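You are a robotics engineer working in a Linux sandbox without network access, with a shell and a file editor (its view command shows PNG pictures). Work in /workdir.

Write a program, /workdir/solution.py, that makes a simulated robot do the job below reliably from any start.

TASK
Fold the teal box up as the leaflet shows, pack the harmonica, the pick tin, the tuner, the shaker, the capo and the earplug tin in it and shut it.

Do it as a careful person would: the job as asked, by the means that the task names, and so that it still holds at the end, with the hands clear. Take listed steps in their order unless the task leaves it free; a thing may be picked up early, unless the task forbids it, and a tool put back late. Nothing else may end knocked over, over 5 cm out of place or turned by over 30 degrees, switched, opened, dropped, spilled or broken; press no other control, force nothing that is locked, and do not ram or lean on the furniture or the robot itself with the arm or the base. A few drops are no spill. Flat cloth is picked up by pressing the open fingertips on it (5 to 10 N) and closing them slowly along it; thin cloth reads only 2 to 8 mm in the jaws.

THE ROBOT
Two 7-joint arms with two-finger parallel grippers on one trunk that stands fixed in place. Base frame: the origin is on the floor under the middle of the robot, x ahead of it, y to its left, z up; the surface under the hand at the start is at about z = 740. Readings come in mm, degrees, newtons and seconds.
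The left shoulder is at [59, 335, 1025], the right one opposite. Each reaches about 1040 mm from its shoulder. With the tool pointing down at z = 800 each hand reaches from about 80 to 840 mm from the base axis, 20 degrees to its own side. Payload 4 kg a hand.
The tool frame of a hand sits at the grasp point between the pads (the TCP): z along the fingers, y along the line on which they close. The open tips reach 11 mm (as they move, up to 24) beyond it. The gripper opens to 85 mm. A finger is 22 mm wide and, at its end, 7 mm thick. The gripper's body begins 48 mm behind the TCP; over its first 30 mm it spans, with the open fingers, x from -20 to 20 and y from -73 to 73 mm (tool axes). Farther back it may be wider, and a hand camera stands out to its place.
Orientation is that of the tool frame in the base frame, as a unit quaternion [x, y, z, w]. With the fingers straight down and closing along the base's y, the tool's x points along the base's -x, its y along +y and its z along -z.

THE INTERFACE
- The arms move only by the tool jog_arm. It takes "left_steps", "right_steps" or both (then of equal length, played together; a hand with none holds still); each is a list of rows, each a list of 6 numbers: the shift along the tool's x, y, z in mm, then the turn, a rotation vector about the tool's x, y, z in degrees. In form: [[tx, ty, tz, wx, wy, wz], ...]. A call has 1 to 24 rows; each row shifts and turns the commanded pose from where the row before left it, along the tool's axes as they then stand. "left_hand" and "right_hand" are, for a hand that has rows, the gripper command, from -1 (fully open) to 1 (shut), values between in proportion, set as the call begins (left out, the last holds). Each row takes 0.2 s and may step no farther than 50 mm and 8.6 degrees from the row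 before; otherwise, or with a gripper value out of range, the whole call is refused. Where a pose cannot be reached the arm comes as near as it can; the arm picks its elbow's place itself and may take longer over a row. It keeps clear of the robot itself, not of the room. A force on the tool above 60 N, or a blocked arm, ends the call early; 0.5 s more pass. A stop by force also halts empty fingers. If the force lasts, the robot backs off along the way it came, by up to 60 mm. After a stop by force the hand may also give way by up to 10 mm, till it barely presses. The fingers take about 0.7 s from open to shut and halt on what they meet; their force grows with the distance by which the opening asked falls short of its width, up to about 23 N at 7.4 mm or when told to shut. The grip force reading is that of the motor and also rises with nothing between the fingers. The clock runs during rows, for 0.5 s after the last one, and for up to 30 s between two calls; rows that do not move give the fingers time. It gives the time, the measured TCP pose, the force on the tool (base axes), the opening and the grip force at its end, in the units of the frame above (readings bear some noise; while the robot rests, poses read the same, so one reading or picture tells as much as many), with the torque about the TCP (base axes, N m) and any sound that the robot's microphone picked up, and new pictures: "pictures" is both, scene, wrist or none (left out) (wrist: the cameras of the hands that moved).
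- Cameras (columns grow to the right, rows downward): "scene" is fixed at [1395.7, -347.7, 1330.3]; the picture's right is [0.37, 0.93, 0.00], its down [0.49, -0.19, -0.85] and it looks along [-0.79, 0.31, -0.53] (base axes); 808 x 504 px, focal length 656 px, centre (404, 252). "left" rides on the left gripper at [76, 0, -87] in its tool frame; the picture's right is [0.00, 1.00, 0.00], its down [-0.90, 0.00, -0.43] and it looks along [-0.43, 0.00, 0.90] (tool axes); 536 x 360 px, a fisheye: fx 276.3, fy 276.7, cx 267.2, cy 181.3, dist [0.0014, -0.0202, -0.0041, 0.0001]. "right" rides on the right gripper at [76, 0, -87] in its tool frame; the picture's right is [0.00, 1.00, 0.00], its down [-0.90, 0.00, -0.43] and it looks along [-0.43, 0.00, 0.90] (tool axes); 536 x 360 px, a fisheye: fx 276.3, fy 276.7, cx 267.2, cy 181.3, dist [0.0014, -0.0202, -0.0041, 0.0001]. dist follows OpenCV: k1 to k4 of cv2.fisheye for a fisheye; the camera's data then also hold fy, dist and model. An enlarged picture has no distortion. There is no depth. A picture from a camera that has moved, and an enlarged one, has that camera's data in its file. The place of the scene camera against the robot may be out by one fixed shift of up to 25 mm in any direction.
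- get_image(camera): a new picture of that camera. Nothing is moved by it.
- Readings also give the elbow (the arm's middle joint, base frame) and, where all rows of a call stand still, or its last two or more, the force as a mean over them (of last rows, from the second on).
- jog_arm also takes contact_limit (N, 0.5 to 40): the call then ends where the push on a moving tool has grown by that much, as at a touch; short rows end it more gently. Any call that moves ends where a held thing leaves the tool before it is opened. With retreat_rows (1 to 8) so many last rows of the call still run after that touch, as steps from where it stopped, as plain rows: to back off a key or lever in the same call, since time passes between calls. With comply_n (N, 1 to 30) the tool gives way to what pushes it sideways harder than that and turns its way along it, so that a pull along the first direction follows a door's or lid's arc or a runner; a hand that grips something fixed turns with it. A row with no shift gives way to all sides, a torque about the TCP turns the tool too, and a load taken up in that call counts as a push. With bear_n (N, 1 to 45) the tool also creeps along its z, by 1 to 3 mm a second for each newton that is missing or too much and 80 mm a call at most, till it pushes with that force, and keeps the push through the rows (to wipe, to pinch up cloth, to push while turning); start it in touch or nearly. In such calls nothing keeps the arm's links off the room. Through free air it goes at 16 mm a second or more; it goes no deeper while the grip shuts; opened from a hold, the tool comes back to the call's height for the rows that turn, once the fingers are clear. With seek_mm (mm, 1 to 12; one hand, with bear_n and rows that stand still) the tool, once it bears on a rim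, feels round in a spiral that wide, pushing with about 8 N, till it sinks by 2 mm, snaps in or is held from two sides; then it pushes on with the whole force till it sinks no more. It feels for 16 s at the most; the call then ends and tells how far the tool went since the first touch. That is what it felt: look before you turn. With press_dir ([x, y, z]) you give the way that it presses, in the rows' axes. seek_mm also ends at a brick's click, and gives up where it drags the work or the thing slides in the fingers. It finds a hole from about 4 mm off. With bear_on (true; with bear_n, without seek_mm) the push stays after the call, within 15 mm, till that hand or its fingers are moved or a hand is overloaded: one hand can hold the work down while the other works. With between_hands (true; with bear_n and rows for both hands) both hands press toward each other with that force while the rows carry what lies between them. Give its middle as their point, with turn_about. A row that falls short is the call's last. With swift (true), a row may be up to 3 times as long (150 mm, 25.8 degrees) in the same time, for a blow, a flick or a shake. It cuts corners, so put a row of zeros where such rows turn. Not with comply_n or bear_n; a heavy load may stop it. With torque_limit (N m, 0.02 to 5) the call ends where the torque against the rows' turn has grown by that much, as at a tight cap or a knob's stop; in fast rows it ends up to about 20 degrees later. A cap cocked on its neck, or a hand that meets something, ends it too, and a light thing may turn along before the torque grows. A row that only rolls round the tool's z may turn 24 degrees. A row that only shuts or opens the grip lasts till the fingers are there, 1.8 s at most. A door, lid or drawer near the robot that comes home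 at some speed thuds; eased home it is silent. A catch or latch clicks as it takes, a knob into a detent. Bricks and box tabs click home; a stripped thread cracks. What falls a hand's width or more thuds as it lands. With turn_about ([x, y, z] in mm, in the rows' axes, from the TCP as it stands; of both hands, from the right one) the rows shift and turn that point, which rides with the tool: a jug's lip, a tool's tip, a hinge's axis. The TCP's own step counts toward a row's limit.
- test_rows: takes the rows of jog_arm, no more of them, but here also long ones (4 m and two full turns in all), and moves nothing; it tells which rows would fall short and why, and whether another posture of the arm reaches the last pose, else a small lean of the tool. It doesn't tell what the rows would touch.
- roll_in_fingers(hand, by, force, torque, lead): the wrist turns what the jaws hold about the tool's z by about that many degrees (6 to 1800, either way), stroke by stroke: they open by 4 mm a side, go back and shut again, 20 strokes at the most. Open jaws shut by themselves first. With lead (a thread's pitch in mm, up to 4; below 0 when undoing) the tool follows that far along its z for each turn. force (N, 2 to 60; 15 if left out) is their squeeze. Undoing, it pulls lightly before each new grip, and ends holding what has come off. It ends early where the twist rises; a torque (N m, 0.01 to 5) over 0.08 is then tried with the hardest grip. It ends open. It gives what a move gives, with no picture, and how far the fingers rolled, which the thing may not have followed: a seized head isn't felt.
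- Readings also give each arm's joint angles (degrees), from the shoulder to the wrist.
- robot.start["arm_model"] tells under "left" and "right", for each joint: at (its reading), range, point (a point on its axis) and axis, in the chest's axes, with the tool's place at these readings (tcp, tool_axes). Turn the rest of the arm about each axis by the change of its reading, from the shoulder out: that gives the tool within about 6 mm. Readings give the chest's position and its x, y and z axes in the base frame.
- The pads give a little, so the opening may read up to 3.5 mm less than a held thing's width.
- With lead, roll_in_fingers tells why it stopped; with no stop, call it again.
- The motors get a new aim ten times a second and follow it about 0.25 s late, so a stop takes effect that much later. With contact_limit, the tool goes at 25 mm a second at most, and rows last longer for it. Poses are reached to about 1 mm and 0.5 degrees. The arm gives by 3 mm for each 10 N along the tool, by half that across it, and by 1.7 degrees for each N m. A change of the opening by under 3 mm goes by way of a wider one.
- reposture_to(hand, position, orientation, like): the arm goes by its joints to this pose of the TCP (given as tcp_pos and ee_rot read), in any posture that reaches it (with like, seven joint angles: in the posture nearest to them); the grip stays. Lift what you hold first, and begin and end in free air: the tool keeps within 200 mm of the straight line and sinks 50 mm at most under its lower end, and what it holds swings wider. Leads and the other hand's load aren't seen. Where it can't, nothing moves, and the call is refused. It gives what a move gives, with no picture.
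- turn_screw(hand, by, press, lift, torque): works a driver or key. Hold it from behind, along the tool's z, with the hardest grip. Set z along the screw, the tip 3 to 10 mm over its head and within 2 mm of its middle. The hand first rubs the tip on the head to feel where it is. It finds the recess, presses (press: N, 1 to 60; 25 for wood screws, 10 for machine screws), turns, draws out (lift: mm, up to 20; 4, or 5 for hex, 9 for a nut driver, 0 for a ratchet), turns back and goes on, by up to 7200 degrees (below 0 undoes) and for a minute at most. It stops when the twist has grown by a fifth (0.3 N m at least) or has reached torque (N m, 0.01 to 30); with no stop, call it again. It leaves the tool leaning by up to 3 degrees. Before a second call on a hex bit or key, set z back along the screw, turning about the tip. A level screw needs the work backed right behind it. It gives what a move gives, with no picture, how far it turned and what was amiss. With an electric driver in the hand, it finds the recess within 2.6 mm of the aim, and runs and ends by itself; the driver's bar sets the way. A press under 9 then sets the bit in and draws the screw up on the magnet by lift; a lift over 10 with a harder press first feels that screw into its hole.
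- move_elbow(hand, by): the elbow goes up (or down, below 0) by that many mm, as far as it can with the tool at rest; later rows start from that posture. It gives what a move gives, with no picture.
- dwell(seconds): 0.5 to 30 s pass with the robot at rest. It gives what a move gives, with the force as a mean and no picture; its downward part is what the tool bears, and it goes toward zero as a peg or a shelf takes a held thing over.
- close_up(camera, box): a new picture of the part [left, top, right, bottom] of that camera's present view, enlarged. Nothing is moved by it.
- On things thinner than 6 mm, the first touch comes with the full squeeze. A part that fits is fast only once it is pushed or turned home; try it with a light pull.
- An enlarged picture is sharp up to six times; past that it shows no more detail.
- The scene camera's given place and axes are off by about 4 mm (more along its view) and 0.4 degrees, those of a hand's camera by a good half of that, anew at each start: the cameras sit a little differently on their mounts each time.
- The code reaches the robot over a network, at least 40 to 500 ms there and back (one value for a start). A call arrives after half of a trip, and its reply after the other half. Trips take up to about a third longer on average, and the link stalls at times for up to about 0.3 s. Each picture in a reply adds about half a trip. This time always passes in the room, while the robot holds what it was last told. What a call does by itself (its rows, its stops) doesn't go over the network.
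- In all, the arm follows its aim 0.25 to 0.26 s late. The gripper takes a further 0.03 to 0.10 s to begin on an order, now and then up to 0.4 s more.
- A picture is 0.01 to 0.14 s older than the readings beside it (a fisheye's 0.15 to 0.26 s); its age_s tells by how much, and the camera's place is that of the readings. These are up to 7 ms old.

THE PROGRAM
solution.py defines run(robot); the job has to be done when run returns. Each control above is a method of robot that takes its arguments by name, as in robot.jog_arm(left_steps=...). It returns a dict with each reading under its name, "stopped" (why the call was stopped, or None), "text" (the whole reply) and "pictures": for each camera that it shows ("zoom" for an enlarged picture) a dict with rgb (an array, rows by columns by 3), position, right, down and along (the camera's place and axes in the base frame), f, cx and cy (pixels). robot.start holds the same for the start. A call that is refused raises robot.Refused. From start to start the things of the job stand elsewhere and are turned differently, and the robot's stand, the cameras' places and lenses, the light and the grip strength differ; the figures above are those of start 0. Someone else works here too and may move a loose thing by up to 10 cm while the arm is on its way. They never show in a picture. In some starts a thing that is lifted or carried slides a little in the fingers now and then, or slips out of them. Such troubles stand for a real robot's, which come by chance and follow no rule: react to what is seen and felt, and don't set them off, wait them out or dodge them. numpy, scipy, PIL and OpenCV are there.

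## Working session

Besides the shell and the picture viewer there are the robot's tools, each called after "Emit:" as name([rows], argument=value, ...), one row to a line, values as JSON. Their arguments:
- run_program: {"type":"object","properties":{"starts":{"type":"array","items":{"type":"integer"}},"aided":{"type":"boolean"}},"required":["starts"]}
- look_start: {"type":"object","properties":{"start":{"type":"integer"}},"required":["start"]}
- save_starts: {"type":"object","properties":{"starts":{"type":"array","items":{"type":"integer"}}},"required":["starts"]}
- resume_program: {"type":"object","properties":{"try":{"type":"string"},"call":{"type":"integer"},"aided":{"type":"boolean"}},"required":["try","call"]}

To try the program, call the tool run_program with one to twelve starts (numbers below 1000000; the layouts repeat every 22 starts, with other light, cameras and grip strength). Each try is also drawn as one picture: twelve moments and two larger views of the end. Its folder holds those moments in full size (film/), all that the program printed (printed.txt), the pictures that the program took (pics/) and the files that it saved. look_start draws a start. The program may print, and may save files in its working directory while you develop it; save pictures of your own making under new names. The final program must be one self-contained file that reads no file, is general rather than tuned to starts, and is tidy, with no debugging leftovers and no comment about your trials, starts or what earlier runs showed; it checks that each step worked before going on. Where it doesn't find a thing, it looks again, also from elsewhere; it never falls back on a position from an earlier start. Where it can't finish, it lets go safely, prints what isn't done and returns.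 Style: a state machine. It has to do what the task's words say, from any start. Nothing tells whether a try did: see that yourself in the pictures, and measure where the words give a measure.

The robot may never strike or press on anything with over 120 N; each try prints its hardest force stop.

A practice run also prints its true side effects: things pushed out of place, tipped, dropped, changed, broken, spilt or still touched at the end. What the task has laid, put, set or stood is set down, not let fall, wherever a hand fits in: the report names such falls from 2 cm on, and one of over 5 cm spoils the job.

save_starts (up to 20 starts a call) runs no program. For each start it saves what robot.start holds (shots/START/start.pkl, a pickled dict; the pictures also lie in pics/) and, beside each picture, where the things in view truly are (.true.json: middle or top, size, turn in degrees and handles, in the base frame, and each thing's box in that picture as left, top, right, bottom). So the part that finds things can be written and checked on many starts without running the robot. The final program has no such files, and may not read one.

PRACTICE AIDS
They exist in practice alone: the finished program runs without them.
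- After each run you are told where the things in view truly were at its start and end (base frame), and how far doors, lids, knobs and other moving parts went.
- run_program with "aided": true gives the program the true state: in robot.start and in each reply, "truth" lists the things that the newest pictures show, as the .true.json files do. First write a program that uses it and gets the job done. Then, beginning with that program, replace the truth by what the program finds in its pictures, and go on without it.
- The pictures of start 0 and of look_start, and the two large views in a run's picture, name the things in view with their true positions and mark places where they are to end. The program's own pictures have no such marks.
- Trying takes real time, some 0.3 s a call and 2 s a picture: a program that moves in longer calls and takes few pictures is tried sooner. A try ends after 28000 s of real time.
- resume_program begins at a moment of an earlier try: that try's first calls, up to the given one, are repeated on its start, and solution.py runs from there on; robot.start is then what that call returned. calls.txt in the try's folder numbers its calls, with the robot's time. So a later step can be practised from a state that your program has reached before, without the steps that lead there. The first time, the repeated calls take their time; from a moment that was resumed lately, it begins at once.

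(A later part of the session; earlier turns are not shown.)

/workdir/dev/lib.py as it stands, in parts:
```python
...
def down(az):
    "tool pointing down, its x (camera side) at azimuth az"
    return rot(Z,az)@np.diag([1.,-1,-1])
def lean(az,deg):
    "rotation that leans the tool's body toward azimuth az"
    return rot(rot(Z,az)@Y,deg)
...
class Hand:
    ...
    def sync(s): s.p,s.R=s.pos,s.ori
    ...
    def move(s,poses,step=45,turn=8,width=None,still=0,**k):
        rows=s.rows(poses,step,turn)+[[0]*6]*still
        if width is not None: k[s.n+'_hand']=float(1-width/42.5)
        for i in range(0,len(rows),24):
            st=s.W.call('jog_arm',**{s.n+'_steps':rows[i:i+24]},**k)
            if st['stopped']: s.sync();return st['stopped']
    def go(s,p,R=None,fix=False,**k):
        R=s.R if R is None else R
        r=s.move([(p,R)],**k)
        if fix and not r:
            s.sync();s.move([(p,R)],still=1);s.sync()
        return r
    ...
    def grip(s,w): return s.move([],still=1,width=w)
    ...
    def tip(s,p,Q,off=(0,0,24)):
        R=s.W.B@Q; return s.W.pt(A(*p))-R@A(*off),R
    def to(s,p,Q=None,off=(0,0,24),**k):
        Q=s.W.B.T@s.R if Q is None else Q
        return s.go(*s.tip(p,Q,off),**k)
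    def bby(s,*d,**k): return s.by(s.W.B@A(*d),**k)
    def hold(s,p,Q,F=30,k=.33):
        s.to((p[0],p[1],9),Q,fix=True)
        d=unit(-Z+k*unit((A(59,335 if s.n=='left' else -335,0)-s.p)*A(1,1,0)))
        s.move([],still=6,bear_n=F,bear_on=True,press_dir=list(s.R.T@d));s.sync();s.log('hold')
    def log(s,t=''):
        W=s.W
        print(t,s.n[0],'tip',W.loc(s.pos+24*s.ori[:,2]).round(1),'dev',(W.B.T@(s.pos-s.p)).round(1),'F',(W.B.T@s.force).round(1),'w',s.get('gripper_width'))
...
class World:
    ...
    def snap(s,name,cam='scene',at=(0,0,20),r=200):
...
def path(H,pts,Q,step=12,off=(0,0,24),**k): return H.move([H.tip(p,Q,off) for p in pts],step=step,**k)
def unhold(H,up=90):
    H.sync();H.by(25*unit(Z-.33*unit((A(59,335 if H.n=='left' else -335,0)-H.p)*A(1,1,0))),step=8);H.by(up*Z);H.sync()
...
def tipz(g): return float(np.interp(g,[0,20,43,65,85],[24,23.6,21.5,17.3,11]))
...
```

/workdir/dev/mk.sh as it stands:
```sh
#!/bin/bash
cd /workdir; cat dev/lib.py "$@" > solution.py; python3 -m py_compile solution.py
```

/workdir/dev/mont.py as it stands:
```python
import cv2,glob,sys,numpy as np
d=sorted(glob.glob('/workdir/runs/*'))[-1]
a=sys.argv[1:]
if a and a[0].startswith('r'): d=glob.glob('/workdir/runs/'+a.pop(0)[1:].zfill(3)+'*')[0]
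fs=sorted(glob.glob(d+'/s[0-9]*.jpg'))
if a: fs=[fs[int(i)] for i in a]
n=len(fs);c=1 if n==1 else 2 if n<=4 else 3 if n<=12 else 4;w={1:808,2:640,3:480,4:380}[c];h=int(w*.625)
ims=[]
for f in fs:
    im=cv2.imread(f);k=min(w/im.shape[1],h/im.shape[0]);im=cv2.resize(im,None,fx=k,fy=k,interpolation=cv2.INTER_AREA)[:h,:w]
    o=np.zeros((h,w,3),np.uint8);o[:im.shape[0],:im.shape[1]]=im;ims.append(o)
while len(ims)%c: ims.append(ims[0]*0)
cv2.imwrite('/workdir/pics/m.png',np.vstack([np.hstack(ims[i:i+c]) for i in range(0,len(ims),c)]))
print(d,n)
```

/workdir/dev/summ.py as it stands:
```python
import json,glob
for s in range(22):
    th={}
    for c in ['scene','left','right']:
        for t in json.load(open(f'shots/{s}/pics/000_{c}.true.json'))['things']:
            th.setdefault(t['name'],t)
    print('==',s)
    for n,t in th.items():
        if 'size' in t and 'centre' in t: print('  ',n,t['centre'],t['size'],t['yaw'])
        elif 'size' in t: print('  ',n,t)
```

```bash
cd /workdir && python3 dev/mont.py && ls pics && python3 dev/summ.py
```

```text
/workdir/runs/017_start19 9
leaf.png
leafs.png
m.png
m0.png
m12.png
m18.png
m6.png
ortho.png
== 0
   teal box [623.0, -70.0, 741.0] [193.0, 143.0, 3.0] -5.0
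   harmonica [408.0, -158.0, 750.0] [100.0, 27.0, 20.0] 44.0
   teal box inside {'name': 'teal box inside', 'top': [623.0, -68.0, 743.0], 'size': [166.0, 106.0], 'yaw': -5.0}
   pick tin [445.0, -14.0, 748.0] [56.0, 34.0, 17.0] 128.0
   tuner [352.0, -28.0, 751.0] [48.0, 38.0, 22.0] -176.0
   shaker [1011.0, 89.0, 750.0] [60.0, 32.0, 21.0] 177.0
   capo [837.0, -44.0, 749.0] [74.0, 30.0, 19.0] -37.0
   earplug tin [849.0, 80.0, 749.0] [39.0, 39.0, 19.0] 67.0
   leaflet [626.0, 379.0, 873.0] [420.0, 193.0, 265.0] 1.0
== 1
   teal box [617.0, -77.0, 741.0] [193.0, 143.0, 3.0] 16.0
   harmonica [399.0, -117.0, 750.0] [100.0, 27.0, 20.0] -92.0
   teal box inside {'name': 'teal box inside', 'top': [616.0, -76.0, 743.0], 'size': [166.0, 106.0], 'yaw': 16.0}
   pick tin [334.0, 37.0, 748.0] [56.0, 34.0, 17.0] -93.0
   tuner [303.0, -76.0, 751.0] [48.0, 38.0, 22.0] 130.0
   shaker [836.0, 160.0, 750.0] [60.0, 32.0, 21.0] -3.0
   capo [866.0, -57.0, 749.0] [74.0, 30.0, 19.0] 6.0
   earplug tin [1002.0, -76.0, 749.0] [39.0, 39.0, 19.0] -109.0
   leaflet [621.0, 375.0, 873.0] [420.0, 193.0, 265.0] -1.0
== 2
   teal box [647.0, -48.0, 741.0] [193.0, 143.0, 3.0] 13.0
   harmonica [370.0, -72.0, 750.0] [100.0, 27.0, 20.0] 153.0
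   teal box inside {'name': 'teal box inside', 'top': [646.0, -46.0, 743.0], 'size': [166.0, 106.0], 'yaw': 13.0}
   pick tin [390.0, 33.0, 748.0] [56.0, 34.0, 17.0] -89.0
   tuner [268.0, -107.0, 751.0] [48.0, 38.0, 22.0] 82.0
   shaker [958.0, 99.0, 750.0] [60.0, 32.0, 21.0] 122.0
   capo [852.0, 22.0, 749.0] [74.0, 30.0, 19.0] -86.0
   earplug tin [877.0, -103.0, 749.0] [39.0, 39.0, 19.0] 148.0
   leaflet [667.0, 391.0, 873.0] [420.0, 193.0, 265.0] -2.0
== 3
   teal box [594.0, -55.0, 741.0] [193.0, 143.0, 3.0] -14.0
   harmonica [343.0, -80.0, 750.0] [100.0, 27.0, 20.0] 135.0
   teal box inside {'name': 'teal box inside', 'top': [595.0, -53.0, 743.0], 'size': [166.0, 106.0], 'yaw': -14.0}
   pick tin [391.0, 25.0, 748.0] [56.0, 34.0, 17.0] -138.0
   tuner [378.0, 120.0, 751.0] [48.0, 38.0, 22.0] 79.0
   shaker [864.0, 106.0, 750.0] [60.0, 32.0, 21.0] 10.0
   capo [838.0, 27.0, 749.0] [74.0, 30.0, 19.0] -81.0
   earplug tin [806.0, -180.0, 749.0] [39.0, 39.0, 19.0] -169.0
   leaflet [576.0, 389.0, 873.0] [420.0, 193.0, 265.0] -1.0
== 4
   teal box [624.0, -16.0, 741.0] [193.0, 143.0, 3.0] 9.0
   harmonica [390.0, -45.0, 750.0] [100.0, 27.0, 20.0] 124.0
   teal box inside {'name': 'teal box inside', 'top': [624.0, -14.0, 743.0], 'size': [166.0, 106.0], 'yaw': 9.0}
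   pick tin [298.0, 71.0, 748.0] [56.0, 34.0, 17.0] 47.0
   tuner [393.0, 64.0, 751.0] [48.0, 38.0, 22.0] -60.0
   shaker [828.0, -151.0, 750.0] [60.0, 32.0, 21.0] 106.0
   capo [948.0, -166.0, 749.0] [74.0, 30.0, 19.0] -74.0
   earplug tin [880.0, -59.0, 749.0] [39.0, 39.0, 19.0] 30.0
== 5
   teal box [481.0, -39.0, 741.0] [193.0, 143.0, 3.0] -53.0
   harmonica [269.0, -86.0, 750.0] [100.0, 27.0, 20.0] -61.0
   teal box inside {'name': 'teal box inside', 'top': [482.0, -38.0, 743.0], 'size': [166.0, 106.0], 'yaw': -53.0}
   pick tin [326.0, -198.0, 748.0] [56.0, 34.0, 17.0] -167.0
   tuner [316.0, 141.0, 751.0] [48.0, 38.0, 22.0] -57.0
   shaker [799.0, -87.0, 750.0] [60.0, 32.0, 21.0] 137.0
   capo [683.0, -137.0, 749.0] [74.0, 30.0, 19.0] -161.0
   earplug tin [917.0, -102.0, 749.0] [39.0, 39.0, 19.0] 89.0
   leaflet [614.0, 381.0, 873.0] [420.0, 193.0, 265.0] 1.0
== 6
   teal box [563.0, -87.0, 741.0] [193.0, 143.0, 3.0] -5.0
   harmonica [372.0, 112.0, 750.0] [100.0, 27.0, 20.0] -104.0
   teal box inside {'name': 'teal box inside', 'top': [564.0, -85.0, 743.0], 'size': [166.0, 106.0], 'yaw': -5.0}
   pick tin [384.0, 201.0, 748.0] [56.0, 34.0, 17.0] 168.0
   tuner [337.0, -99.0, 751.0] [48.0, 38.0, 22.0] -81.0
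   shaker [914.0, 32.0, 750.0] [60.0, 32.0, 21.0] -143.0
   capo [765.0, 0.0, 749.0] [74.0, 30.0, 19.0] -92.0
   earplug tin [848.0, -38.0, 749.0] [39.0, 39.0, 19.0] -16.0
   leaflet [582.0, 378.0, 873.0] [420.0, 193.0, 265.0] 1.0
== 7
   teal box [606.0, -48.0, 741.0] [193.0, 143.0, 3.0] 10.0
   harmonica [377.0, -132.0, 750.0] [100.0, 27.0, 20.0] -39.0
   teal box inside {'name': 'teal box inside', 'top': [606.0, -46.0, 743.0], 'size': [166.0, 106.0], 'yaw': 10.0}
   pick tin [355.0, 126.0, 748.0] [56.0, 34.0, 17.0] -100.0
   tuner [299.0, -27.0, 751.0] [48.0, 38.0, 22.0] 55.0
   shaker [840.0, 68.0, 750.0] [60.0, 32.0, 21.0] 45.0
   capo [856.0, -121.0, 749.0] [74.0, 30.0, 19.0] -28.0
   earplug tin [909.0, 146.0, 749.0] [39.0, 39.0, 19.0] 32.0
== 8
   teal box [574.0, -91.0, 741.0] [193.0, 143.0, 3.0] -18.0
   harmonica [367.0, -168.0, 750.0] [100.0, 27.0, 20.0] -131.0
   teal box inside {'name': 'teal box inside', 'top': [575.0, -89.0, 743.0], 'size': [166.0, 106.0], 'yaw': -18.0}
   pick tin [331.0, 21.0, 748.0] [56.0, 34.0, 17.0] 178.0
   tuner [339.0, -59.0, 751.0] [48.0, 38.0, 22.0] -21.0
   shaker [904.0, -4.0, 750.0] [60.0, 32.0, 21.0] -134.0
   capo [854.0, -122.0, 749.0] [74.0, 30.0, 19.0] 100.0
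   earplug tin [878.0, 97.0, 749.0] [39.0, 39.0, 19.0] 167.0
== 9
   teal box [634.0, -8.0, 741.0] [193.0, 143.0, 3.0] 1.0
   harmonica [405.0, 108.0, 750.0] [100.0, 27.0, 20.0] 157.0
   teal box inside {'name': 'teal box inside', 'top': [634.0, -6.0, 743.0], 'size': [166.0, 106.0], 'yaw': 1.0}
   pick tin [439.0, -142.0, 748.0] [56.0, 34.0, 17.0] 175.0
   tuner [335.0, -130.0, 751.0] [48.0, 38.0, 22.0] -45.0
   shaker [923.0, 49.0, 750.0] [60.0, 32.0, 21.0] 156.0
   capo [880.0, -73.0, 749.0] [74.0, 30.0, 19.0] 141.0
   earplug tin [943.0, -146.0, 749.0] [39.0, 39.0, 19.0] 5.0
   leaflet [583.0, 393.0, 873.0] [420.0, 193.0, 265.0] -1.0
== 10
   teal box [634.0, -27.0, 741.0] [193.0, 143.0, 3.0] -1.0
   harmonica [404.0, 104.0, 750.0] [100.0, 27.0, 20.0] -72.0
   teal box inside {'name': 'teal box inside', 'top': [634.0, -25.0, 743.0], 'size': [166.0, 106.0], 'yaw': -1.0}
   pick tin [376.0, -171.0, 748.0] [56.0, 34.0, 17.0] 158.0
   tuner [420.0, -96.0, 751.0] [48.0, 38.0, 22.0] -96.0
   shaker [838.0, -102.0, 750.0] [60.0, 32.0, 21.0] 127.0
   capo [933.0, 16.0, 749.0] [74.0, 30.0, 19.0] -45.0
   earplug tin [774.0, -201.0, 749.0] [39.0, 39.0, 19.0] -9.0
   leaflet [650.0, 387.0, 873.0] [420.0, 193.0, 265.0] -1.0
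== 11
   teal box [632.0, 52.0, 741.0] [193.0, 143.0, 3.0] 3.0
   harmonica [325.0, 12.0, 750.0] [100.0, 27.0, 20.0] -35.0
   teal box inside {'name': 'teal box inside', 'top': [632.0, 54.0, 743.0], 'size': [166.0, 106.0], 'yaw': 3.0}
   pick tin [320.0, 129.0, 748.0] [56.0, 34.0, 17.0] 162.0
   tuner [428.0, 175.0, 751.0] [48.0, 38.0, 22.0] -66.0
   shaker [989.0, 7.0, 750.0] [60.0, 32.0, 21.0] -178.0
   capo [815.0, 147.0, 749.0] [74.0, 30.0, 19.0] -59.0
   earplug tin [905.0, -47.0, 749.0] [39.0, 39.0, 19.0] -176.0
   leaflet [592.0, 480.0, 873.0] [420.0, 193.0, 265.0] 5.0
== 12
   teal box [637.0, 41.0, 741.0] [193.0, 143.0, 3.0] -15.0
   harmonica [390.0, 99.0, 750.0] [100.0, 27.0, 20.0] -14.0
   teal box inside {'name': 'teal box inside', 'top': [638.0, 43.0, 743.0], 'size': [166.0, 106.0], 'yaw': -15.0}
   pick tin [342.0, 205.0, 748.0] [56.0, 34.0, 17.0] -10.0
   tuner [362.0, 1.0, 751.0] [48.0, 38.0, 22.0] -19.0
   shaker [961.0, -7.0, 750.0] [60.0, 32.0, 21.0] 65.0
   capo [909.0, 290.0, 749.0] [74.0, 30.0, 19.0] -81.0
   earplug tin [852.0, 55.0, 749.0] [39.0, 39.0, 19.0] 93.0
   leaflet [627.0, 495.0, 873.0] [420.0, 193.0, 265.0] 0.0
== 13
   teal box [622.0, 21.0, 741.0] [193.0, 143.0, 3.0] 4.0
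   harmonica [346.0, 84.0, 750.0] [100.0, 27.0, 20.0] 119.0
   teal box inside {'name': 'teal box inside', 'top': [622.0, 23.0, 743.0], 'size': [166.0, 106.0], 'yaw': 4.0}
   pick tin [312.0, -47.0, 748.0] [56.0, 34.0, 17.0] -67.0
   tuner [318.0, 294.0, 751.0] [48.0, 38.0, 22.0] -128.0
   shaker [839.0, -37.0, 750.0] [60.0, 32.0, 21.0] -62.0
   capo [749.0, 335.0, 749.0] [74.0, 30.0, 19.0] 26.0
   earplug tin [941.0, 105.0, 749.0] [39.0, 39.0, 19.0] -74.0
   leaflet [622.0, 480.0, 873.0] [420.0, 193.0, 265.0] 1.0
== 14
   teal box [599.0, 60.0, 741.0] [193.0, 143.0, 3.0] -3.0
   harmonica [368.0, -46.0, 750.0] [100.0, 27.0, 20.0] -27.0
   teal box inside {'name': 'teal box inside', 'top': [599.0, 62.0, 743.0], 'size': [166.0, 106.0], 'yaw': -3.0}
   pick tin [429.0, 232.0, 748.0] [56.0, 34.0, 17.0] 140.0
   tuner [323.0, 208.0, 751.0] [48.0, 38.0, 22.0] -42.0
   shaker [822.0, -63.0, 750.0] [60.0, 32.0, 21.0] 85.0
   capo [1002.0, 127.0, 749.0] [74.0, 30.0, 19.0] -38.0
   earplug tin [798.0, 9.0, 749.0] [39.0, 39.0, 19.0] 3.0
== 15
   teal box [597.0, -31.0, 741.0] [193.0, 143.0, 3.0] 1.0
   harmonica [401.0, -110.0, 750.0] [100.0, 27.0, 20.0] -147.0
   teal box inside {'name': 'teal box inside', 'top': [597.0, -29.0, 743.0], 'size': [166.0, 106.0], 'yaw': 1.0}
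   pick tin [403.0, 183.0, 748.0] [56.0, 34.0, 17.0] 57.0
   tuner [309.0, 62.0, 751.0] [48.0, 38.0, 22.0] 46.0
   shaker [915.0, -162.0, 750.0] [60.0, 32.0, 21.0] -36.0
   capo [785.0, -151.0, 749.0] [74.0, 30.0, 19.0] -84.0
   earplug tin [841.0, 172.0, 749.0] [39.0, 39.0, 19.0] 46.0
   leaflet [636.0, 386.0, 873.0] [420.0, 193.0, 265.0] 0.0
== 16
   teal box [643.0, -226.0, 741.0] [193.0, 143.0, 3.0] -10.0
   harmonica [444.0, -102.0, 750.0] [100.0, 27.0, 20.0] -113.0
   teal box inside {'name': 'teal box inside', 'top': [643.0, -224.0, 743.0], 'size': [166.0, 106.0], 'yaw': -10.0}
   pick tin [488.0, 27.0, 748.0] [56.0, 34.0, 17.0] -172.0
   tuner [372.0, 3.0, 751.0] [48.0, 38.0, 22.0] -56.0
   shaker [839.0, -527.0, 750.0] [60.0, 32.0, 21.0] -47.0
   capo [929.0, -343.0, 749.0] [74.0, 30.0, 19.0] 60.0
   earplug tin [884.0, -156.0, 749.0] [39.0, 39.0, 19.0] 106.0
== 17
   teal box [605.0, -15.0, 741.0] [193.0, 143.0, 3.0] -12.0
   harmonica [389.0, -132.0, 750.0] [100.0, 27.0, 20.0] 62.0
   teal box inside {'name': 'teal box inside', 'top': [605.0, -13.0, 743.0], 'size': [166.0, 106.0], 'yaw': -12.0}
   pick tin [310.0, -48.0, 748.0] [56.0, 34.0, 17.0] 1.0
   tuner [384.0, 137.0, 751.0] [48.0, 38.0, 22.0] -14.0
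   shaker [972.0, 161.0, 750.0] [60.0, 32.0, 21.0] -118.0
   capo [883.0, 173.0, 749.0] [74.0, 30.0, 19.0] 72.0
   earplug tin [870.0, -5.0, 749.0] [39.0, 39.0, 19.0] 19.0
   leaflet [624.0, 378.0, 873.0] [420.0, 193.0, 265.0] -1.0
== 18
   teal box [557.0, -62.0, 741.0] [193.0, 143.0, 3.0] -3.0
   harmonica [372.0, -41.0, 750.0] [100.0, 27.0, 20.0] -104.0
   teal box inside {'name': 'teal box inside', 'top': [558.0, -60.0, 743.0], 'size': [166.0, 106.0], 'yaw': -3.0}
   pick tin [318.0, 99.0, 748.0] [56.0, 34.0, 17.0] 35.0
   tuner [295.0, -132.0, 751.0] [48.0, 38.0, 22.0] 33.0
   shaker [763.0, -50.0, 750.0] [60.0, 32.0, 21.0] 158.0
   capo [811.0, 105.0, 749.0] [74.0, 30.0, 19.0] -2.0
   earplug tin [945.0, -66.0, 749.0] [39.0, 39.0, 19.0] -115.0
== 19
   teal box [569.0, -30.0, 741.0] [193.0, 143.0, 3.0] -14.0
   harmonica [315.0, -121.0, 750.0] [100.0, 27.0, 20.0] -10.0
   teal box inside {'name': 'teal box inside', 'top': [569.0, -28.0, 743.0], 'size': [166.0, 106.0], 'yaw': -14.0}
   pick tin [335.0, 191.0, 748.0] [56.0, 34.0, 17.0] 82.0
   tuner [329.0, 73.0, 751.0] [48.0, 38.0, 22.0] -8.0
   shaker [753.0, -117.0, 750.0] [60.0, 32.0, 21.0] 168.0
   capo [846.0, -171.0, 749.0] [74.0, 30.0, 19.0] -92.0
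   earplug tin [778.0, -187.0, 749.0] [39.0, 39.0, 19.0] 123.0
   leaflet [565.0, 384.0, 873.0] [420.0, 193.0, 265.0] 0.0
== 20
   teal box [638.0, -26.0, 741.0] [193.0, 143.0, 3.0] 7.0
   harmonica [354.0, -148.0, 750.0] [100.0, 27.0, 20.0] -60.0
   teal box inside {'name': 'teal box inside', 'top': [638.0, -24.0, 743.0], 'size': [166.0, 106.0], 'yaw': 7.0}
   pick tin [416.0, -6.0, 748.0] [56.0, 34.0, 17.0] -67.0
   tuner [293.0, -18.0, 751.0] [48.0, 38.0, 22.0] -180.0
   shaker [922.0, -41.0, 750.0] [60.0, 32.0, 21.0] -173.0
   capo [898.0, 99.0, 749.0] [74.0, 30.0, 19.0] 112.0
   earplug tin [985.0, 68.0, 749.0] [39.0, 39.0, 19.0] -12.0
== 21
   teal box [596.0, -74.0, 741.0] [193.0, 143.0, 3.0] -2.0
   harmonica [404.0, -174.0, 750.0] [100.0, 27.0, 20.0] -13.0
   teal box inside {'name': 'teal box inside', 'top': [597.0, -72.0, 743.0], 'size': [166.0, 106.0], 'yaw': -2.0}
   pick tin [406.0, -12.0, 748.0] [56.0, 34.0, 17.0] 119.0
   tuner [304.0, -135.0, 751.0] [48.0, 38.0, 22.0] -66.0
   shaker [856.0, -95.0, 750.0] [60.0, 32.0, 21.0] -12.0
   capo [809.0, 38.0, 749.0] [74.0, 30.0, 19.0] 106.0
   earplug tin [892.0, 62.0, 749.0] [39.0, 39.0, 19.0] 32.0
```

View /workdir/pics/m.png

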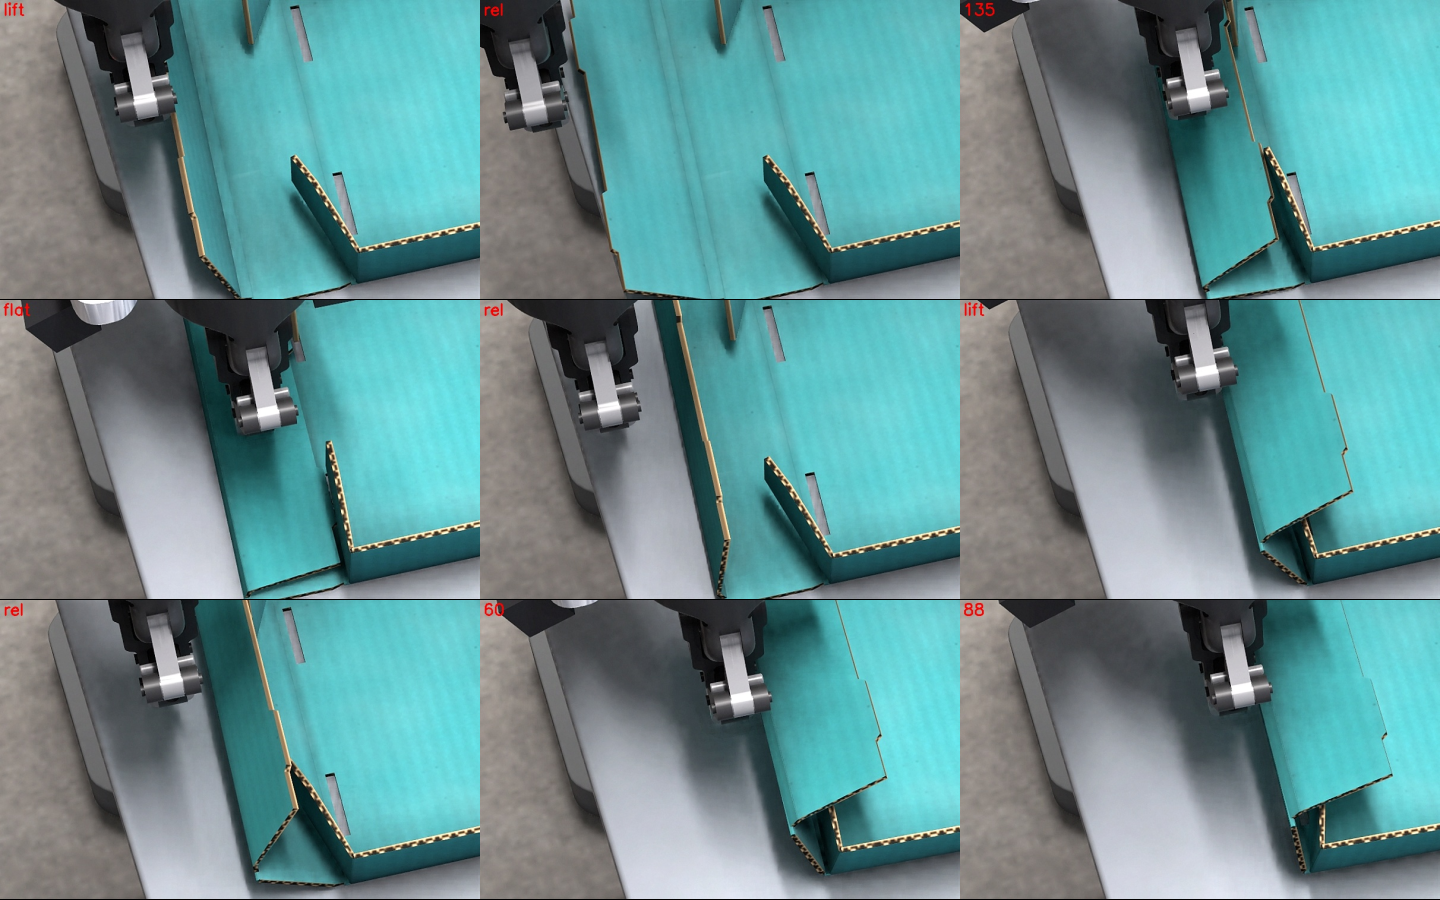

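View /workdir/start0/pics/000_scene.png

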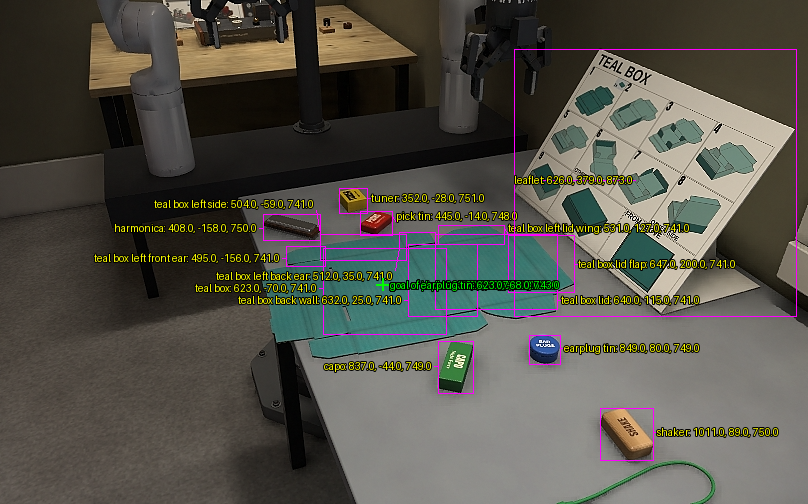

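View /workdir/pics/leaf.png

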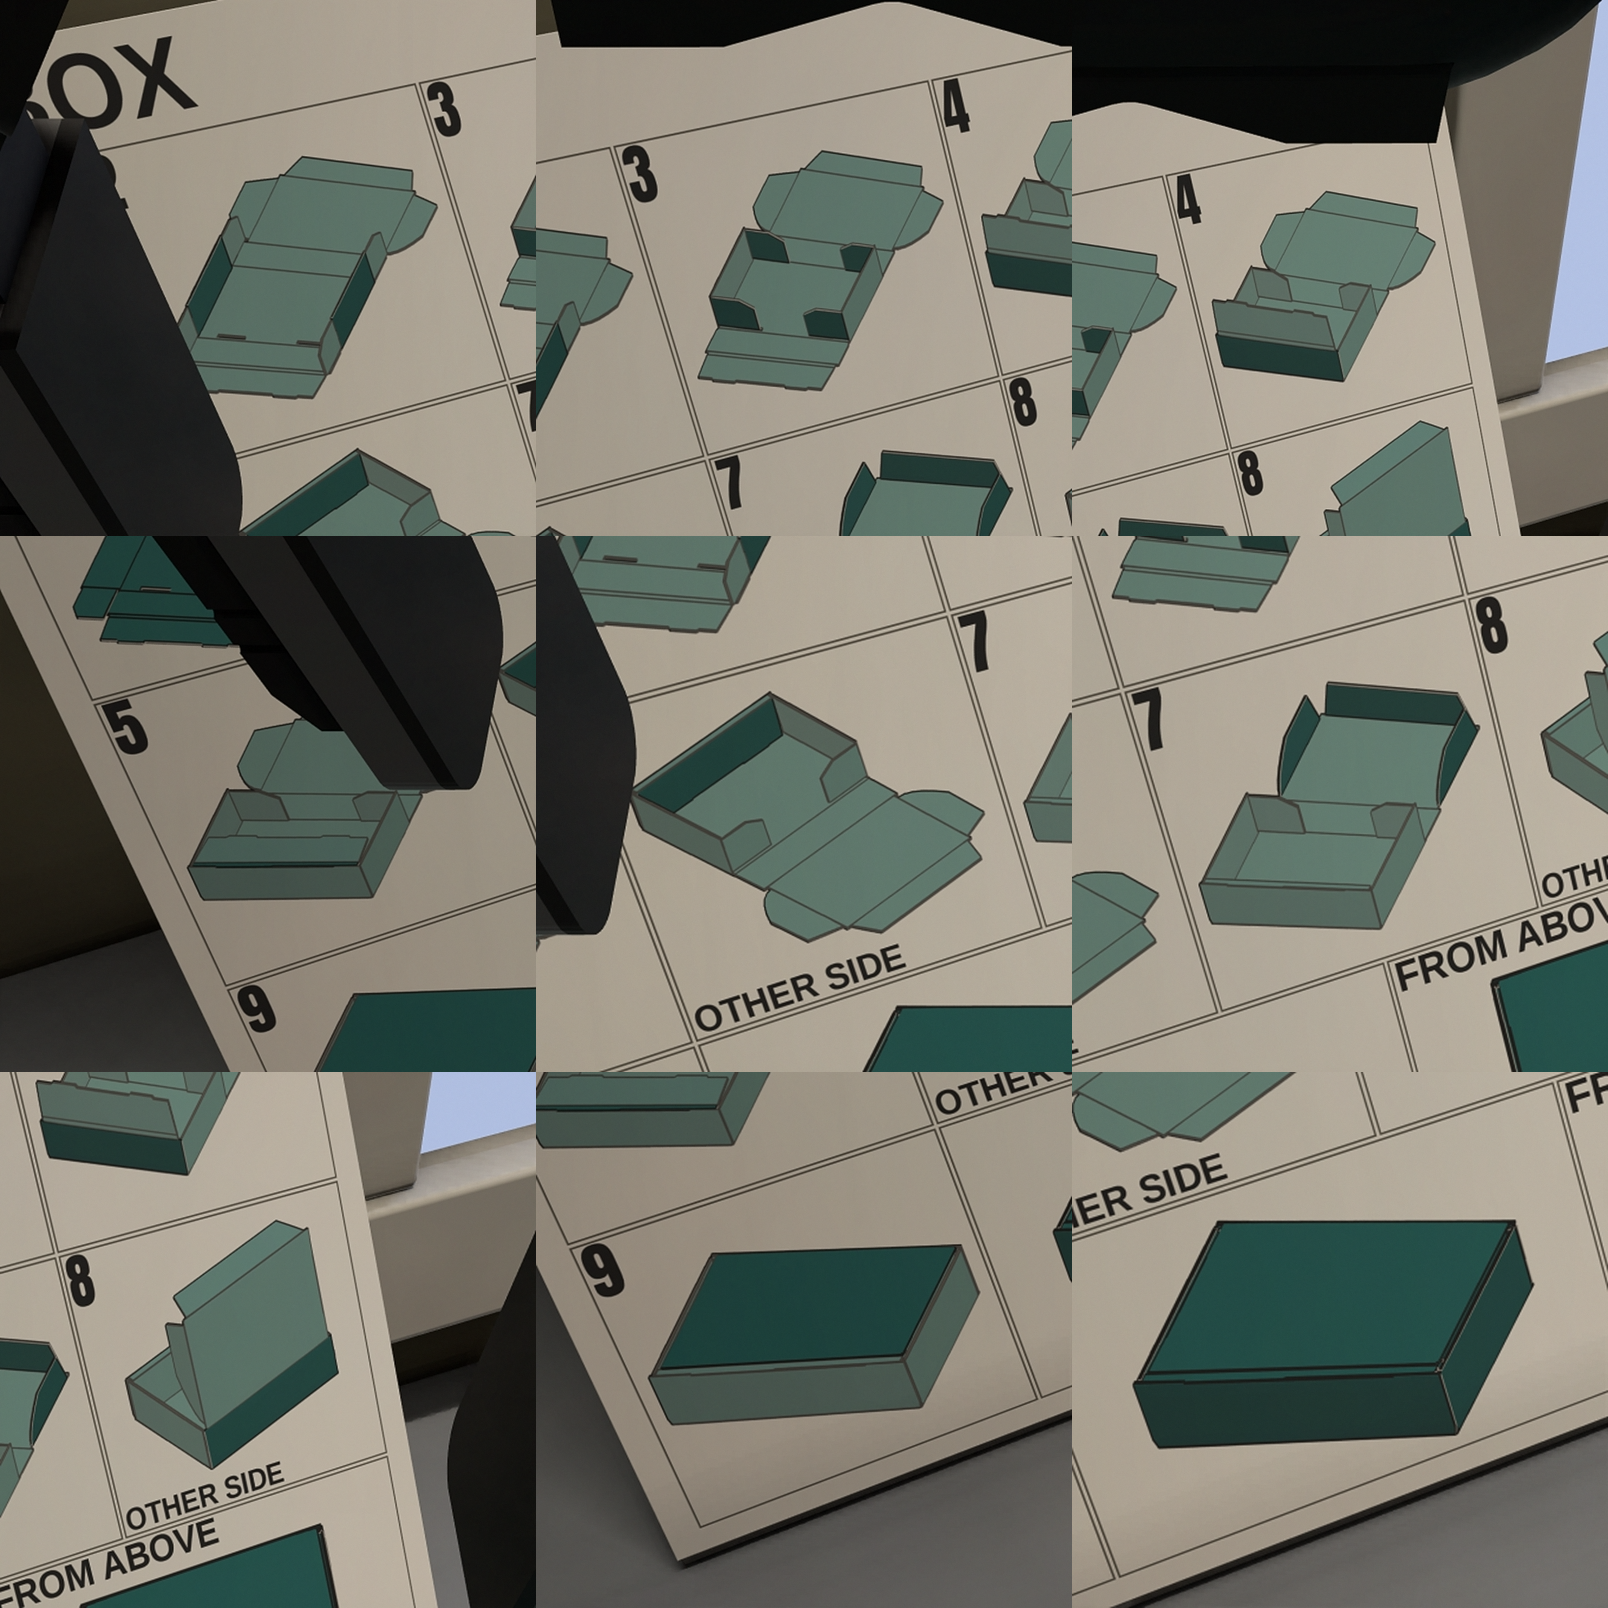

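```bash
cd /workdir && cat runs/017_start19/printed.txt; tail -5 runs/017_start19/calls.txt | cut -c1-200; cat dev/e4.py dev/e5.py
```

```text
hold l tip [-0.9 54.5  5.9] dev [0. 0. 0.] F [-2.1  0.4 35.7] w 0.1
bear r tip [   0.7 -181.    -0.4] dev [0.4 5.2 0.3] F [  0.1 -16.8   2.5] w 0.0
lifted r tip [   1.4 -148.5   39. ] dev [ 1.  16.3 -0.4] F [ 0.6 -4.6  3.1] w 0.0
#24 lift [543.0, -53.0, 741.0] -5.0 0 {'iw': 54.8, 'wt': 17.1, 'lbe': -1.1, 'rfe': 71.2, 'rbe': -1.2, 'lfe': 65.8}
#26 rel [543.0, -54.0, 741.0] -5.0 0 {'iw': 24.9, 'wt': 5.3, 'lbe': -1.1, 'rbe': -1.2, 'ls': 78.7, 'rs': 78.8}
 r tip [   1.2 -108.3   30.3] dev [ 1.1 -3.1  0.3] F [ 0.6 -4.4  2.4] w 0.0
#28 135 [543.0, -53.0, 741.0] -5.0 0 {'iw': 68.2, 'wt': 70.7, 'fw': 6.8, 'rfe': 80.8, 'lfe': 80.8, 'lbe': -1.1, 'rbe': -1.2}
 r tip [  2.  -95.6  11.2] dev [1.9 0.4 2.2] F [ 0.8 -0.3  3.9] w 0.0
#30 flat [543.0, -53.0, 741.0] -5.0 0 {'iw': 69.0, 'wt': 107.4, 'rfe': 92.0, 'lfe': 92.0, 'lbe': -1.1, 'rbe': -1.2}
#33 rel [543.0, -53.0, 741.0] -5.0 0 {'iw': 37.8, 'wt': 62.4, 'lbe': -1.1, 'rbe': -1.2, 'rfe': 71.3, 'lfe': 70.9}
bear r tip [  -1.  -131.8    1.4] dev [ 0.1 10.5  0.9] F [ -2.4 -12.2   4.1] w 0.0
lifted r tip [   0.4 -102.3   42.9] dev [ 1.4 18.6  1.4] F [ -1.2 -10.    9.5] w 0.0
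#42 lift [544.0, -52.0, 741.0] -5.0 0 {'wt': 55.5, 'iw': 34.1, 'fw': 65.2, 'rfe': 83.9, 'lfe': 84.1, 'lbe': -1.1, 'rbe': -1.2}
#44 rel [544.0, -52.0, 741.0] -5.0 0 {'iw': 34.1, 'wt': 55.5, 'fw': 29.9, 'lfe': 70.9, 'rfe': 71.3, 'lbe': -1.1, 'rbe': -1.2}
 r tip [  1.6 -97.3  23.8] dev [ 1.5 -2.3 -1.2] F [ 1.8 -3.9 -0.3] w 0.0
#46 60 [544.0, -52.0, 746.0] -5.0 4 {'wt': 52.1, 'fw': 69.5, 'bw': 4.1, 'iw': 33.2, 'rfe': 89.1, 'lfe': 89.2, 'lbe': -1.1, 'rbe': -1.2}
 r tip [  1.7 -88.   27.9] dev [ 1.6 -2.9 -2.1] F [ 0.1 -3.3 -2.5] w 0.0
#48 88 [544.0, -52.0, 747.0] -5.0 5 {'wt': 48.8, 'fw': 80.6, 'bw': 4.7, 'iw': 32.3, 'rfe': 101.5, 'lfe': 101.7, 'lbe': -1.1, 'rbe': -1.2}
119 216.0 s close_up
120 219.3 s jog_arm
121 219.6 s close_up
122 221.5 s jog_arm
123 221.6 s close_up
def run(robot):
    W=World(robot);L,R=W.L,W.R
    L.grip(0);R.grip(0)
    QL=lean(90,10)@down(0);QR=lean(-90,10)@down(0)
    L.jump(*L.tip((0,200,150),QL));R.jump(*R.tip((0,-40,150),QR))
    L.to((0,200,7),QL,fix=True);R.to((0,-40,7),QR,fix=True)
    both(W,(L.p,L.R),(R.p,R.R),4,bear_n=8)
    W.o=A(535,-65,740);W.B=np.eye(3)
    both(W,L.tip((0,200,7),QL),R.tip((0,-40,7),QR),16,bear_n=8);L.log();R.log()
    both(W,(L.p+90*Z,L.R),(R.p+90*Z,R.R),5);L.sync();R.sync()
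    W.snap('drag')
    R.to((-160,0,100),down(0))
    QH=lean(90,22)@down(0)
    L.to((0,45,60),QH);L.hold((0,45),QH,35)
    side(R,-1);W.snap('near');L.log()
    path(R,[(-135,-100,90),(160,-100,90)],down(0),step=45)
    side(R,1);W.snap('far');L.log()
    for s in (1,-1):
        at=ear(R,s,-1);W.snap('ear')
        R.move([at(a) for a in (140,115,90,70)]+[at(70,80)],step=20);W.snap('rel')
def run(robot):
    W=World(robot);L,R=W.L,W.R
    for s in (1,-1):
        overbend(R,s);W.snap('rel')
        ear(R,s,-1)
    sn=lambda n:W.snap(n,at=(0,-90,20),r=140)
    Q=down(-90)
    R.to((-100,-190,80),down(0))
    lift(R,(0,-71.5),(0,-1),97.5,Q,F=8,stages=(10,25,45));sn('front')
```

```bash
cd /workdir && cat > dev/e8.py <<'E'
def rollover(H):
    W=H.W;sn=lambda n:W.snap(n,at=(0,-60,20),r=130)
    g=30;off=(0,g/2,tipz(g));Q=lean(-90,25)@down(0)
    H.to((0,-150,100),Q,off,width=g)
    H.to((0,-145,40),Q,off,fix=True)
    path(H,[(0,-132,40),(0,-103,47),(0,-76,42)],Q,off=off,step=8);H.log('up');sn('up')
    Q=down(0)
    path(H,[(0,-76,41)],Q,off=off,turn=4);H.log('flat');sn('flat')
    path(H,[(0,-75,28)],Q,off=off,step=4);H.log('down');sn('down')
    path(H,[(0,-75,15)],Q,off=off,step=4);H.log('down');sn('down2')
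    H.to((0,-68,14),Q,step=2,width=14);H.log('half');sn('half')
    H.grip(0);H.log('pinch');sn('pinch')
    H.grip(30);H.bby(0,0,90);sn('rel')
def run(robot):
    W=World(robot);L,R=W.L,W.R
    R.bby(0,0,70)
    unhold(L,20);QH=lean(90,20)@down(90);L.to((0,20,40),QH);L.hold((0,20),QH,25)
    rollover(R)
E
dev/mk.sh dev/e8.py
```

```text
(no output)
```

Emit:
resume_program(try="017_start19", call=119, aided=true)

```text
start 19: the program ran to its end; ended at 249 s after 26 calls; force stops 2, the hardest at 61 N; side effects: fan box is still touched; picture: runs/018_start19/film.png
truly, at the start (base frame, mm): teal box middle [569.0, -30.0, 741.0], turned -14.0 degrees; harmonica middle [315.0, -121.0, 750.0], turned -10.0 degrees; teal box inside top [569.0, -28.0, 743.0], turned -14.0 degrees; pick tin middle [335.0, 191.0, 748.0], turned 82.0 degrees; tuner middle [329.0, 73.0, 751.0], turned -8.0 degrees; shaker middle [753.0, -117.0, 750.0], turned 168.0 degrees; capo middle [846.0, -171.0, 749.0], turned -92.0 degrees; earplug tin middle [778.0, -187.0, 749.0], turned 123.0 degrees; teal box left lid wing middle [507.0, 179.0, 741.0], turned to 0.0 degrees (shut 90.0, open 0.0); leaflet middle [565.0, 384.0, 873.0], turned 0.0 degrees; teal box inner wall middle [533.0, -174.0, 741.0], turned to 0.0 degrees (shut 90.0, open 0.0); teal box wall top middle [540.0, -148.0, 741.0], turned to -0.0 degrees (shut 90.0, open 0.0); teal box left back ear middle [475.0, 91.0, 741.0], turned to 0.0 degrees (shut 90.0, open 0.0); teal box lid middle [613.0, 150.0, 741.0], turned to -0.0 degrees (shut 90.0, open 0.0); teal box front wall middle [546.0, -122.0, 741.0], turned to -0.0 degrees (shut 90.0, open 0.0); teal box lid flap middle [634.0, 233.0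, 741.0], turned to 0.0 degrees (shut 90.0, open 0.0)
truly, at the end (base frame, mm): teal box middle [545.0, -52.0, 741.0], turned -5.0 degrees; harmonica middle [315.0, -121.0, 750.0], turned -10.0 degrees; teal box inside top [545.0, -51.0, 743.0], turned -5.0 degrees; pick tin middle [335.0, 191.0, 748.0], turned 82.0 degrees; tuner middle [329.0, 73.0, 751.0], turned -8.0 degrees; shaker middle [753.0, -117.0, 750.0], turned 168.0 degrees; capo middle [846.0, -171.0, 749.0], turned -92.0 degrees; earplug tin middle [778.0, -187.0, 749.0], turned 123.0 degrees; teal box back wall middle [553.0, 43.0, 742.0], turned to 0.1 degrees (shut 90.0, open 0.0); teal box left side middle [444.0, -43.0, 765.0], turned to 78.3 degrees (shut 90.0, open 0.0); teal box right side middle [646.0, -61.0, 765.0], turned to 78.4 degrees (shut 90.0, open 0.0); teal box inner wall middle [538.0, -130.0, 796.0], turned to 35.3 degrees (shut 90.0, open 0.0); teal box front wall middle [537.0, -138.0, 760.0], turned to 51.2 degrees (shut 90.0, open 0.0); teal box left back ear middle [452.0, 51.0, 764.0], turned to -1.1 degrees (shut 90.0, open 0.0); teal box right back ear middle [654.0, 33.0, 764.0], turned to -1.1 degrees (shut 90.0, open 0.0); teal box left front ear middle [465.0, -120.0, 770.0], turned to 78.1 degrees (shut 90.0, open 0.0)
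truly, parts that move: teal box left lid wing turns from 90 (shut) to 0 (open) degrees: 0 at the start, 0 to 0 on the way, 0 at the end; teal box inner wall turns from 90 (shut) to 0 (open) degrees: 0 at the start, 0 to 69 on the way, 35.3 at the end; teal box wall top turns from 90 (shut) to 0 (open) degrees: -0 at the start, -0 to 107.7 on the way, 66.7 at the end; teal box left back ear turns from 90 (shut) to 0 (open) degrees: 0 at the start, -1.2 to 0 on the way, -1.1 at the end; teal box lid turns from 90 (shut) to 0 (open) degrees: -0 at the start, -0.4 to -0 on the way, -0.1 at the end; teal box front wall turns from 90 (shut) to 0 (open) degrees: -0 at the start, -0.1 to 91.7 on the way, 51.2 at the end; teal box lid flap turns from 90 (shut) to 0 (open) degrees: 0 at the start, 0 to 0 on the way, 0 at the end; teal box back wall turns from 90 (shut) to 0 (open) degrees: 0.4 at the start, 0 to 0.4 on the way, 0.1 at the end
hold l tip [-1.5 20.2  6. ] dev [0. 0. 0.] F [-1.8  0.1 26.3] w 0.1
up r tip [  0.  -63.3  52.8] dev [-0.  -1.2  5.8] F [-1.  -3.   8.2] w 32.2
#13 up [543.0, -54.0, 741.0] -5.0 0 {'wt': 63.7, 'iw': 22.3, 'fw': 87.8, 'rfe': 115.4, 'lfe': 115.4, 'ls': 80.6, 'rs': 80.6}
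flat r tip [  1.2 -55.6  49.4] dev [1.  5.1 9.7] F [-2.9  2.4 16.7] w 31.2
#15 flat [543.0, -54.0, 741.0] -5.0 0 {'wt': 61.1, 'iw': 31.3, 'fw': 91.7, 'rfe': 119.3, 'lfe': 119.3, 'ls': 85.7, 'rs': 85.7}
down r tip [  1.4 -55.4  47.9] dev [ 1.1  4.5 21.2] F [-8.8 -3.3 37.7] w 35.2
#17 down [543.0, -54.0, 741.0] -5.0 0 {'wt': 61.6, 'iw': 31.8, 'fw': 91.7, 'rfe': 119.5, 'lfe': 119.5, 'ls': 86.2, 'rs': 86.2}
  [18] stopped in row 4 (right hand): the force on the tool passed its limit at 61 N (the readings are from after the stop); the commanded pose is now the measured one
down r tip [  1.6 -55.4  50.9] dev [0. 0. 0.] F [-2.5 -1.2  9.2] w 27.5
#19 down2 [544.0, -54.0, 741.0] -5.0 0 {'iw': 32.4, 'wt': 63.0, 'fw': 88.2, 'rfe': 111.2, 'lfe': 111.6, 'ls': 85.3, 'rs': 85.3}
  [20] stopped in row 18 (right hand): the force on the tool passed its limit at 60 N (the readings are from after the stop); the commanded pose is now the measured one
half r tip [  1.4 -59.   51.7] dev [0. 0. 0.] F [-2.2 -0.9  6. ] w 21.0
#21 half [544.0, -53.0, 741.0] -5.0 0 {'iw': 30.6, 'wt': 70.2, 'fw': 81.2, 'rfe': 88.4, 'lfe': 88.4, 'ls': 85.4, 'rs': 85.4}
pinch r tip [  2.9 -60.7  51.5] dev [ 1.3 -0.8 -0.2] F [-0.6 -3.5  7.2] w 0.0
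#23 pinch [545.0, -52.0, 741.0] -5.0 0 {'wt': 70.7, 'iw': 31.0, 'fw': 90.7, 'rfe': 95.6, 'lfe': 95.9, 'ls': 86.6, 'rs': 86.7}
#26 rel [545.0, -52.0, 741.0] -5.0 0 {'ls': 78.3, 'rs': 78.4, 'iw': 35.3, 'fw': 51.2, 'lbe': -1.1, 'rbe': -1.1, 'lfe': 78.1}
```

```bash
cd /workdir && python3 dev/mont.py 0 1 2 5
```

```text
/workdir/runs/018_start19 4
```

View /workdir/pics/m.png

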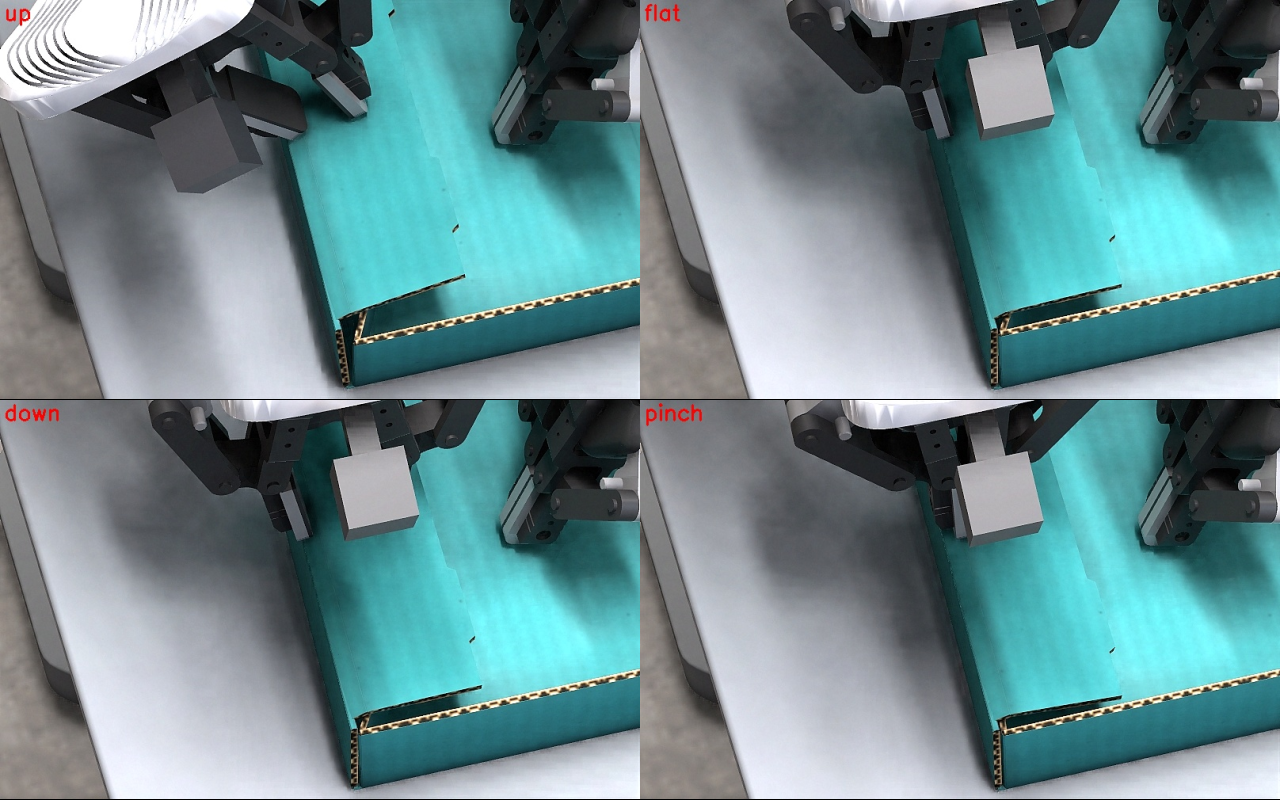

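```bash
cd /workdir
cat > dev/e9.py <<'E'
def rollover(H):
    W=H.W;sn=lambda n:W.snap(n,at=(0,-60,20),r=130)
    def P(v,w,a,g): return H.tip((0,v,w),lean(-90,a)@down(0),(0,g/2,tipz(g)))
    H.go(*P(-150,90,30,46),width=46)
    H.go(*P(-150,32,55,46),fix=True)
    H.move([P(-110,32,55,46),P(-74,35,55,46)],step=8);H.log('up');sn('up')
    for v,w,a,g in [(-74,32,38,43),(-74,28,24,39),(-74,22,10,34),(-74,14,0,28),(-74,13,0,16)]:
        r=H.go(*P(v,w,a,g),width=g,turn=4,step=4,contact_limit=25);H.log(f'a{a}');sn(f'a{a}')
        if r: return
    H.grip(0);H.log('pinch');sn('pinch')
    H.grip(30);H.bby(0,0,90);sn('rel')
def run(robot):
    W=World(robot);L,R=W.L,W.R
    sn=lambda n:W.snap(n,at=(0,-100,20),r=120)
    unhold(L,20);QH=lean(90,20)@down(90);L.to((0,25,40),QH);L.hold((0,25),QH,35)
    Q=down(-90)
    path(R,[(0,-185,8),(0,-150,10),(0,-128,28),(0,-107,30)],Q,step=8)
    path(R,[(0,-125,35),(0,-165,35)],Q,step=12);sn('rel')
    R.to((0,-165,4),Q);R.to((0,-141,4),Q,fix=True)
    H=R;d=-Y;F=16;r=50
    H.bby(0,0,-6,step=1,contact_limit=2)
    H.move([(H.p+.3*Z,None)],still=4,bear_n=F,press_dir=list(H.R.T@W.B@-d));H.log('bear');sn('bear')
    a0=0
    for a in (15,35,55):
        t=np.radians(np.linspace(a0,a,7));a0=a
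        P=[(H.p+W.B@(r*(np.cos(x)-np.cos(t[0]))*d+r*(np.sin(x)-np.sin(t[0]))*Z),None) for x in t[1:]]
        m=t.mean()
        H.move(P,bear_n=F,press_dir=list(H.R.T@W.B@-(np.cos(m)*d+np.sin(m)*Z)))
    H.log('lifted');H.sync();sn('lift')
    R.bby(0,-38,8,step=10);R.sync();sn('rel')
    rollover(R)
E
dev/mk.sh dev/e9.py
```

```text
(no output)
```

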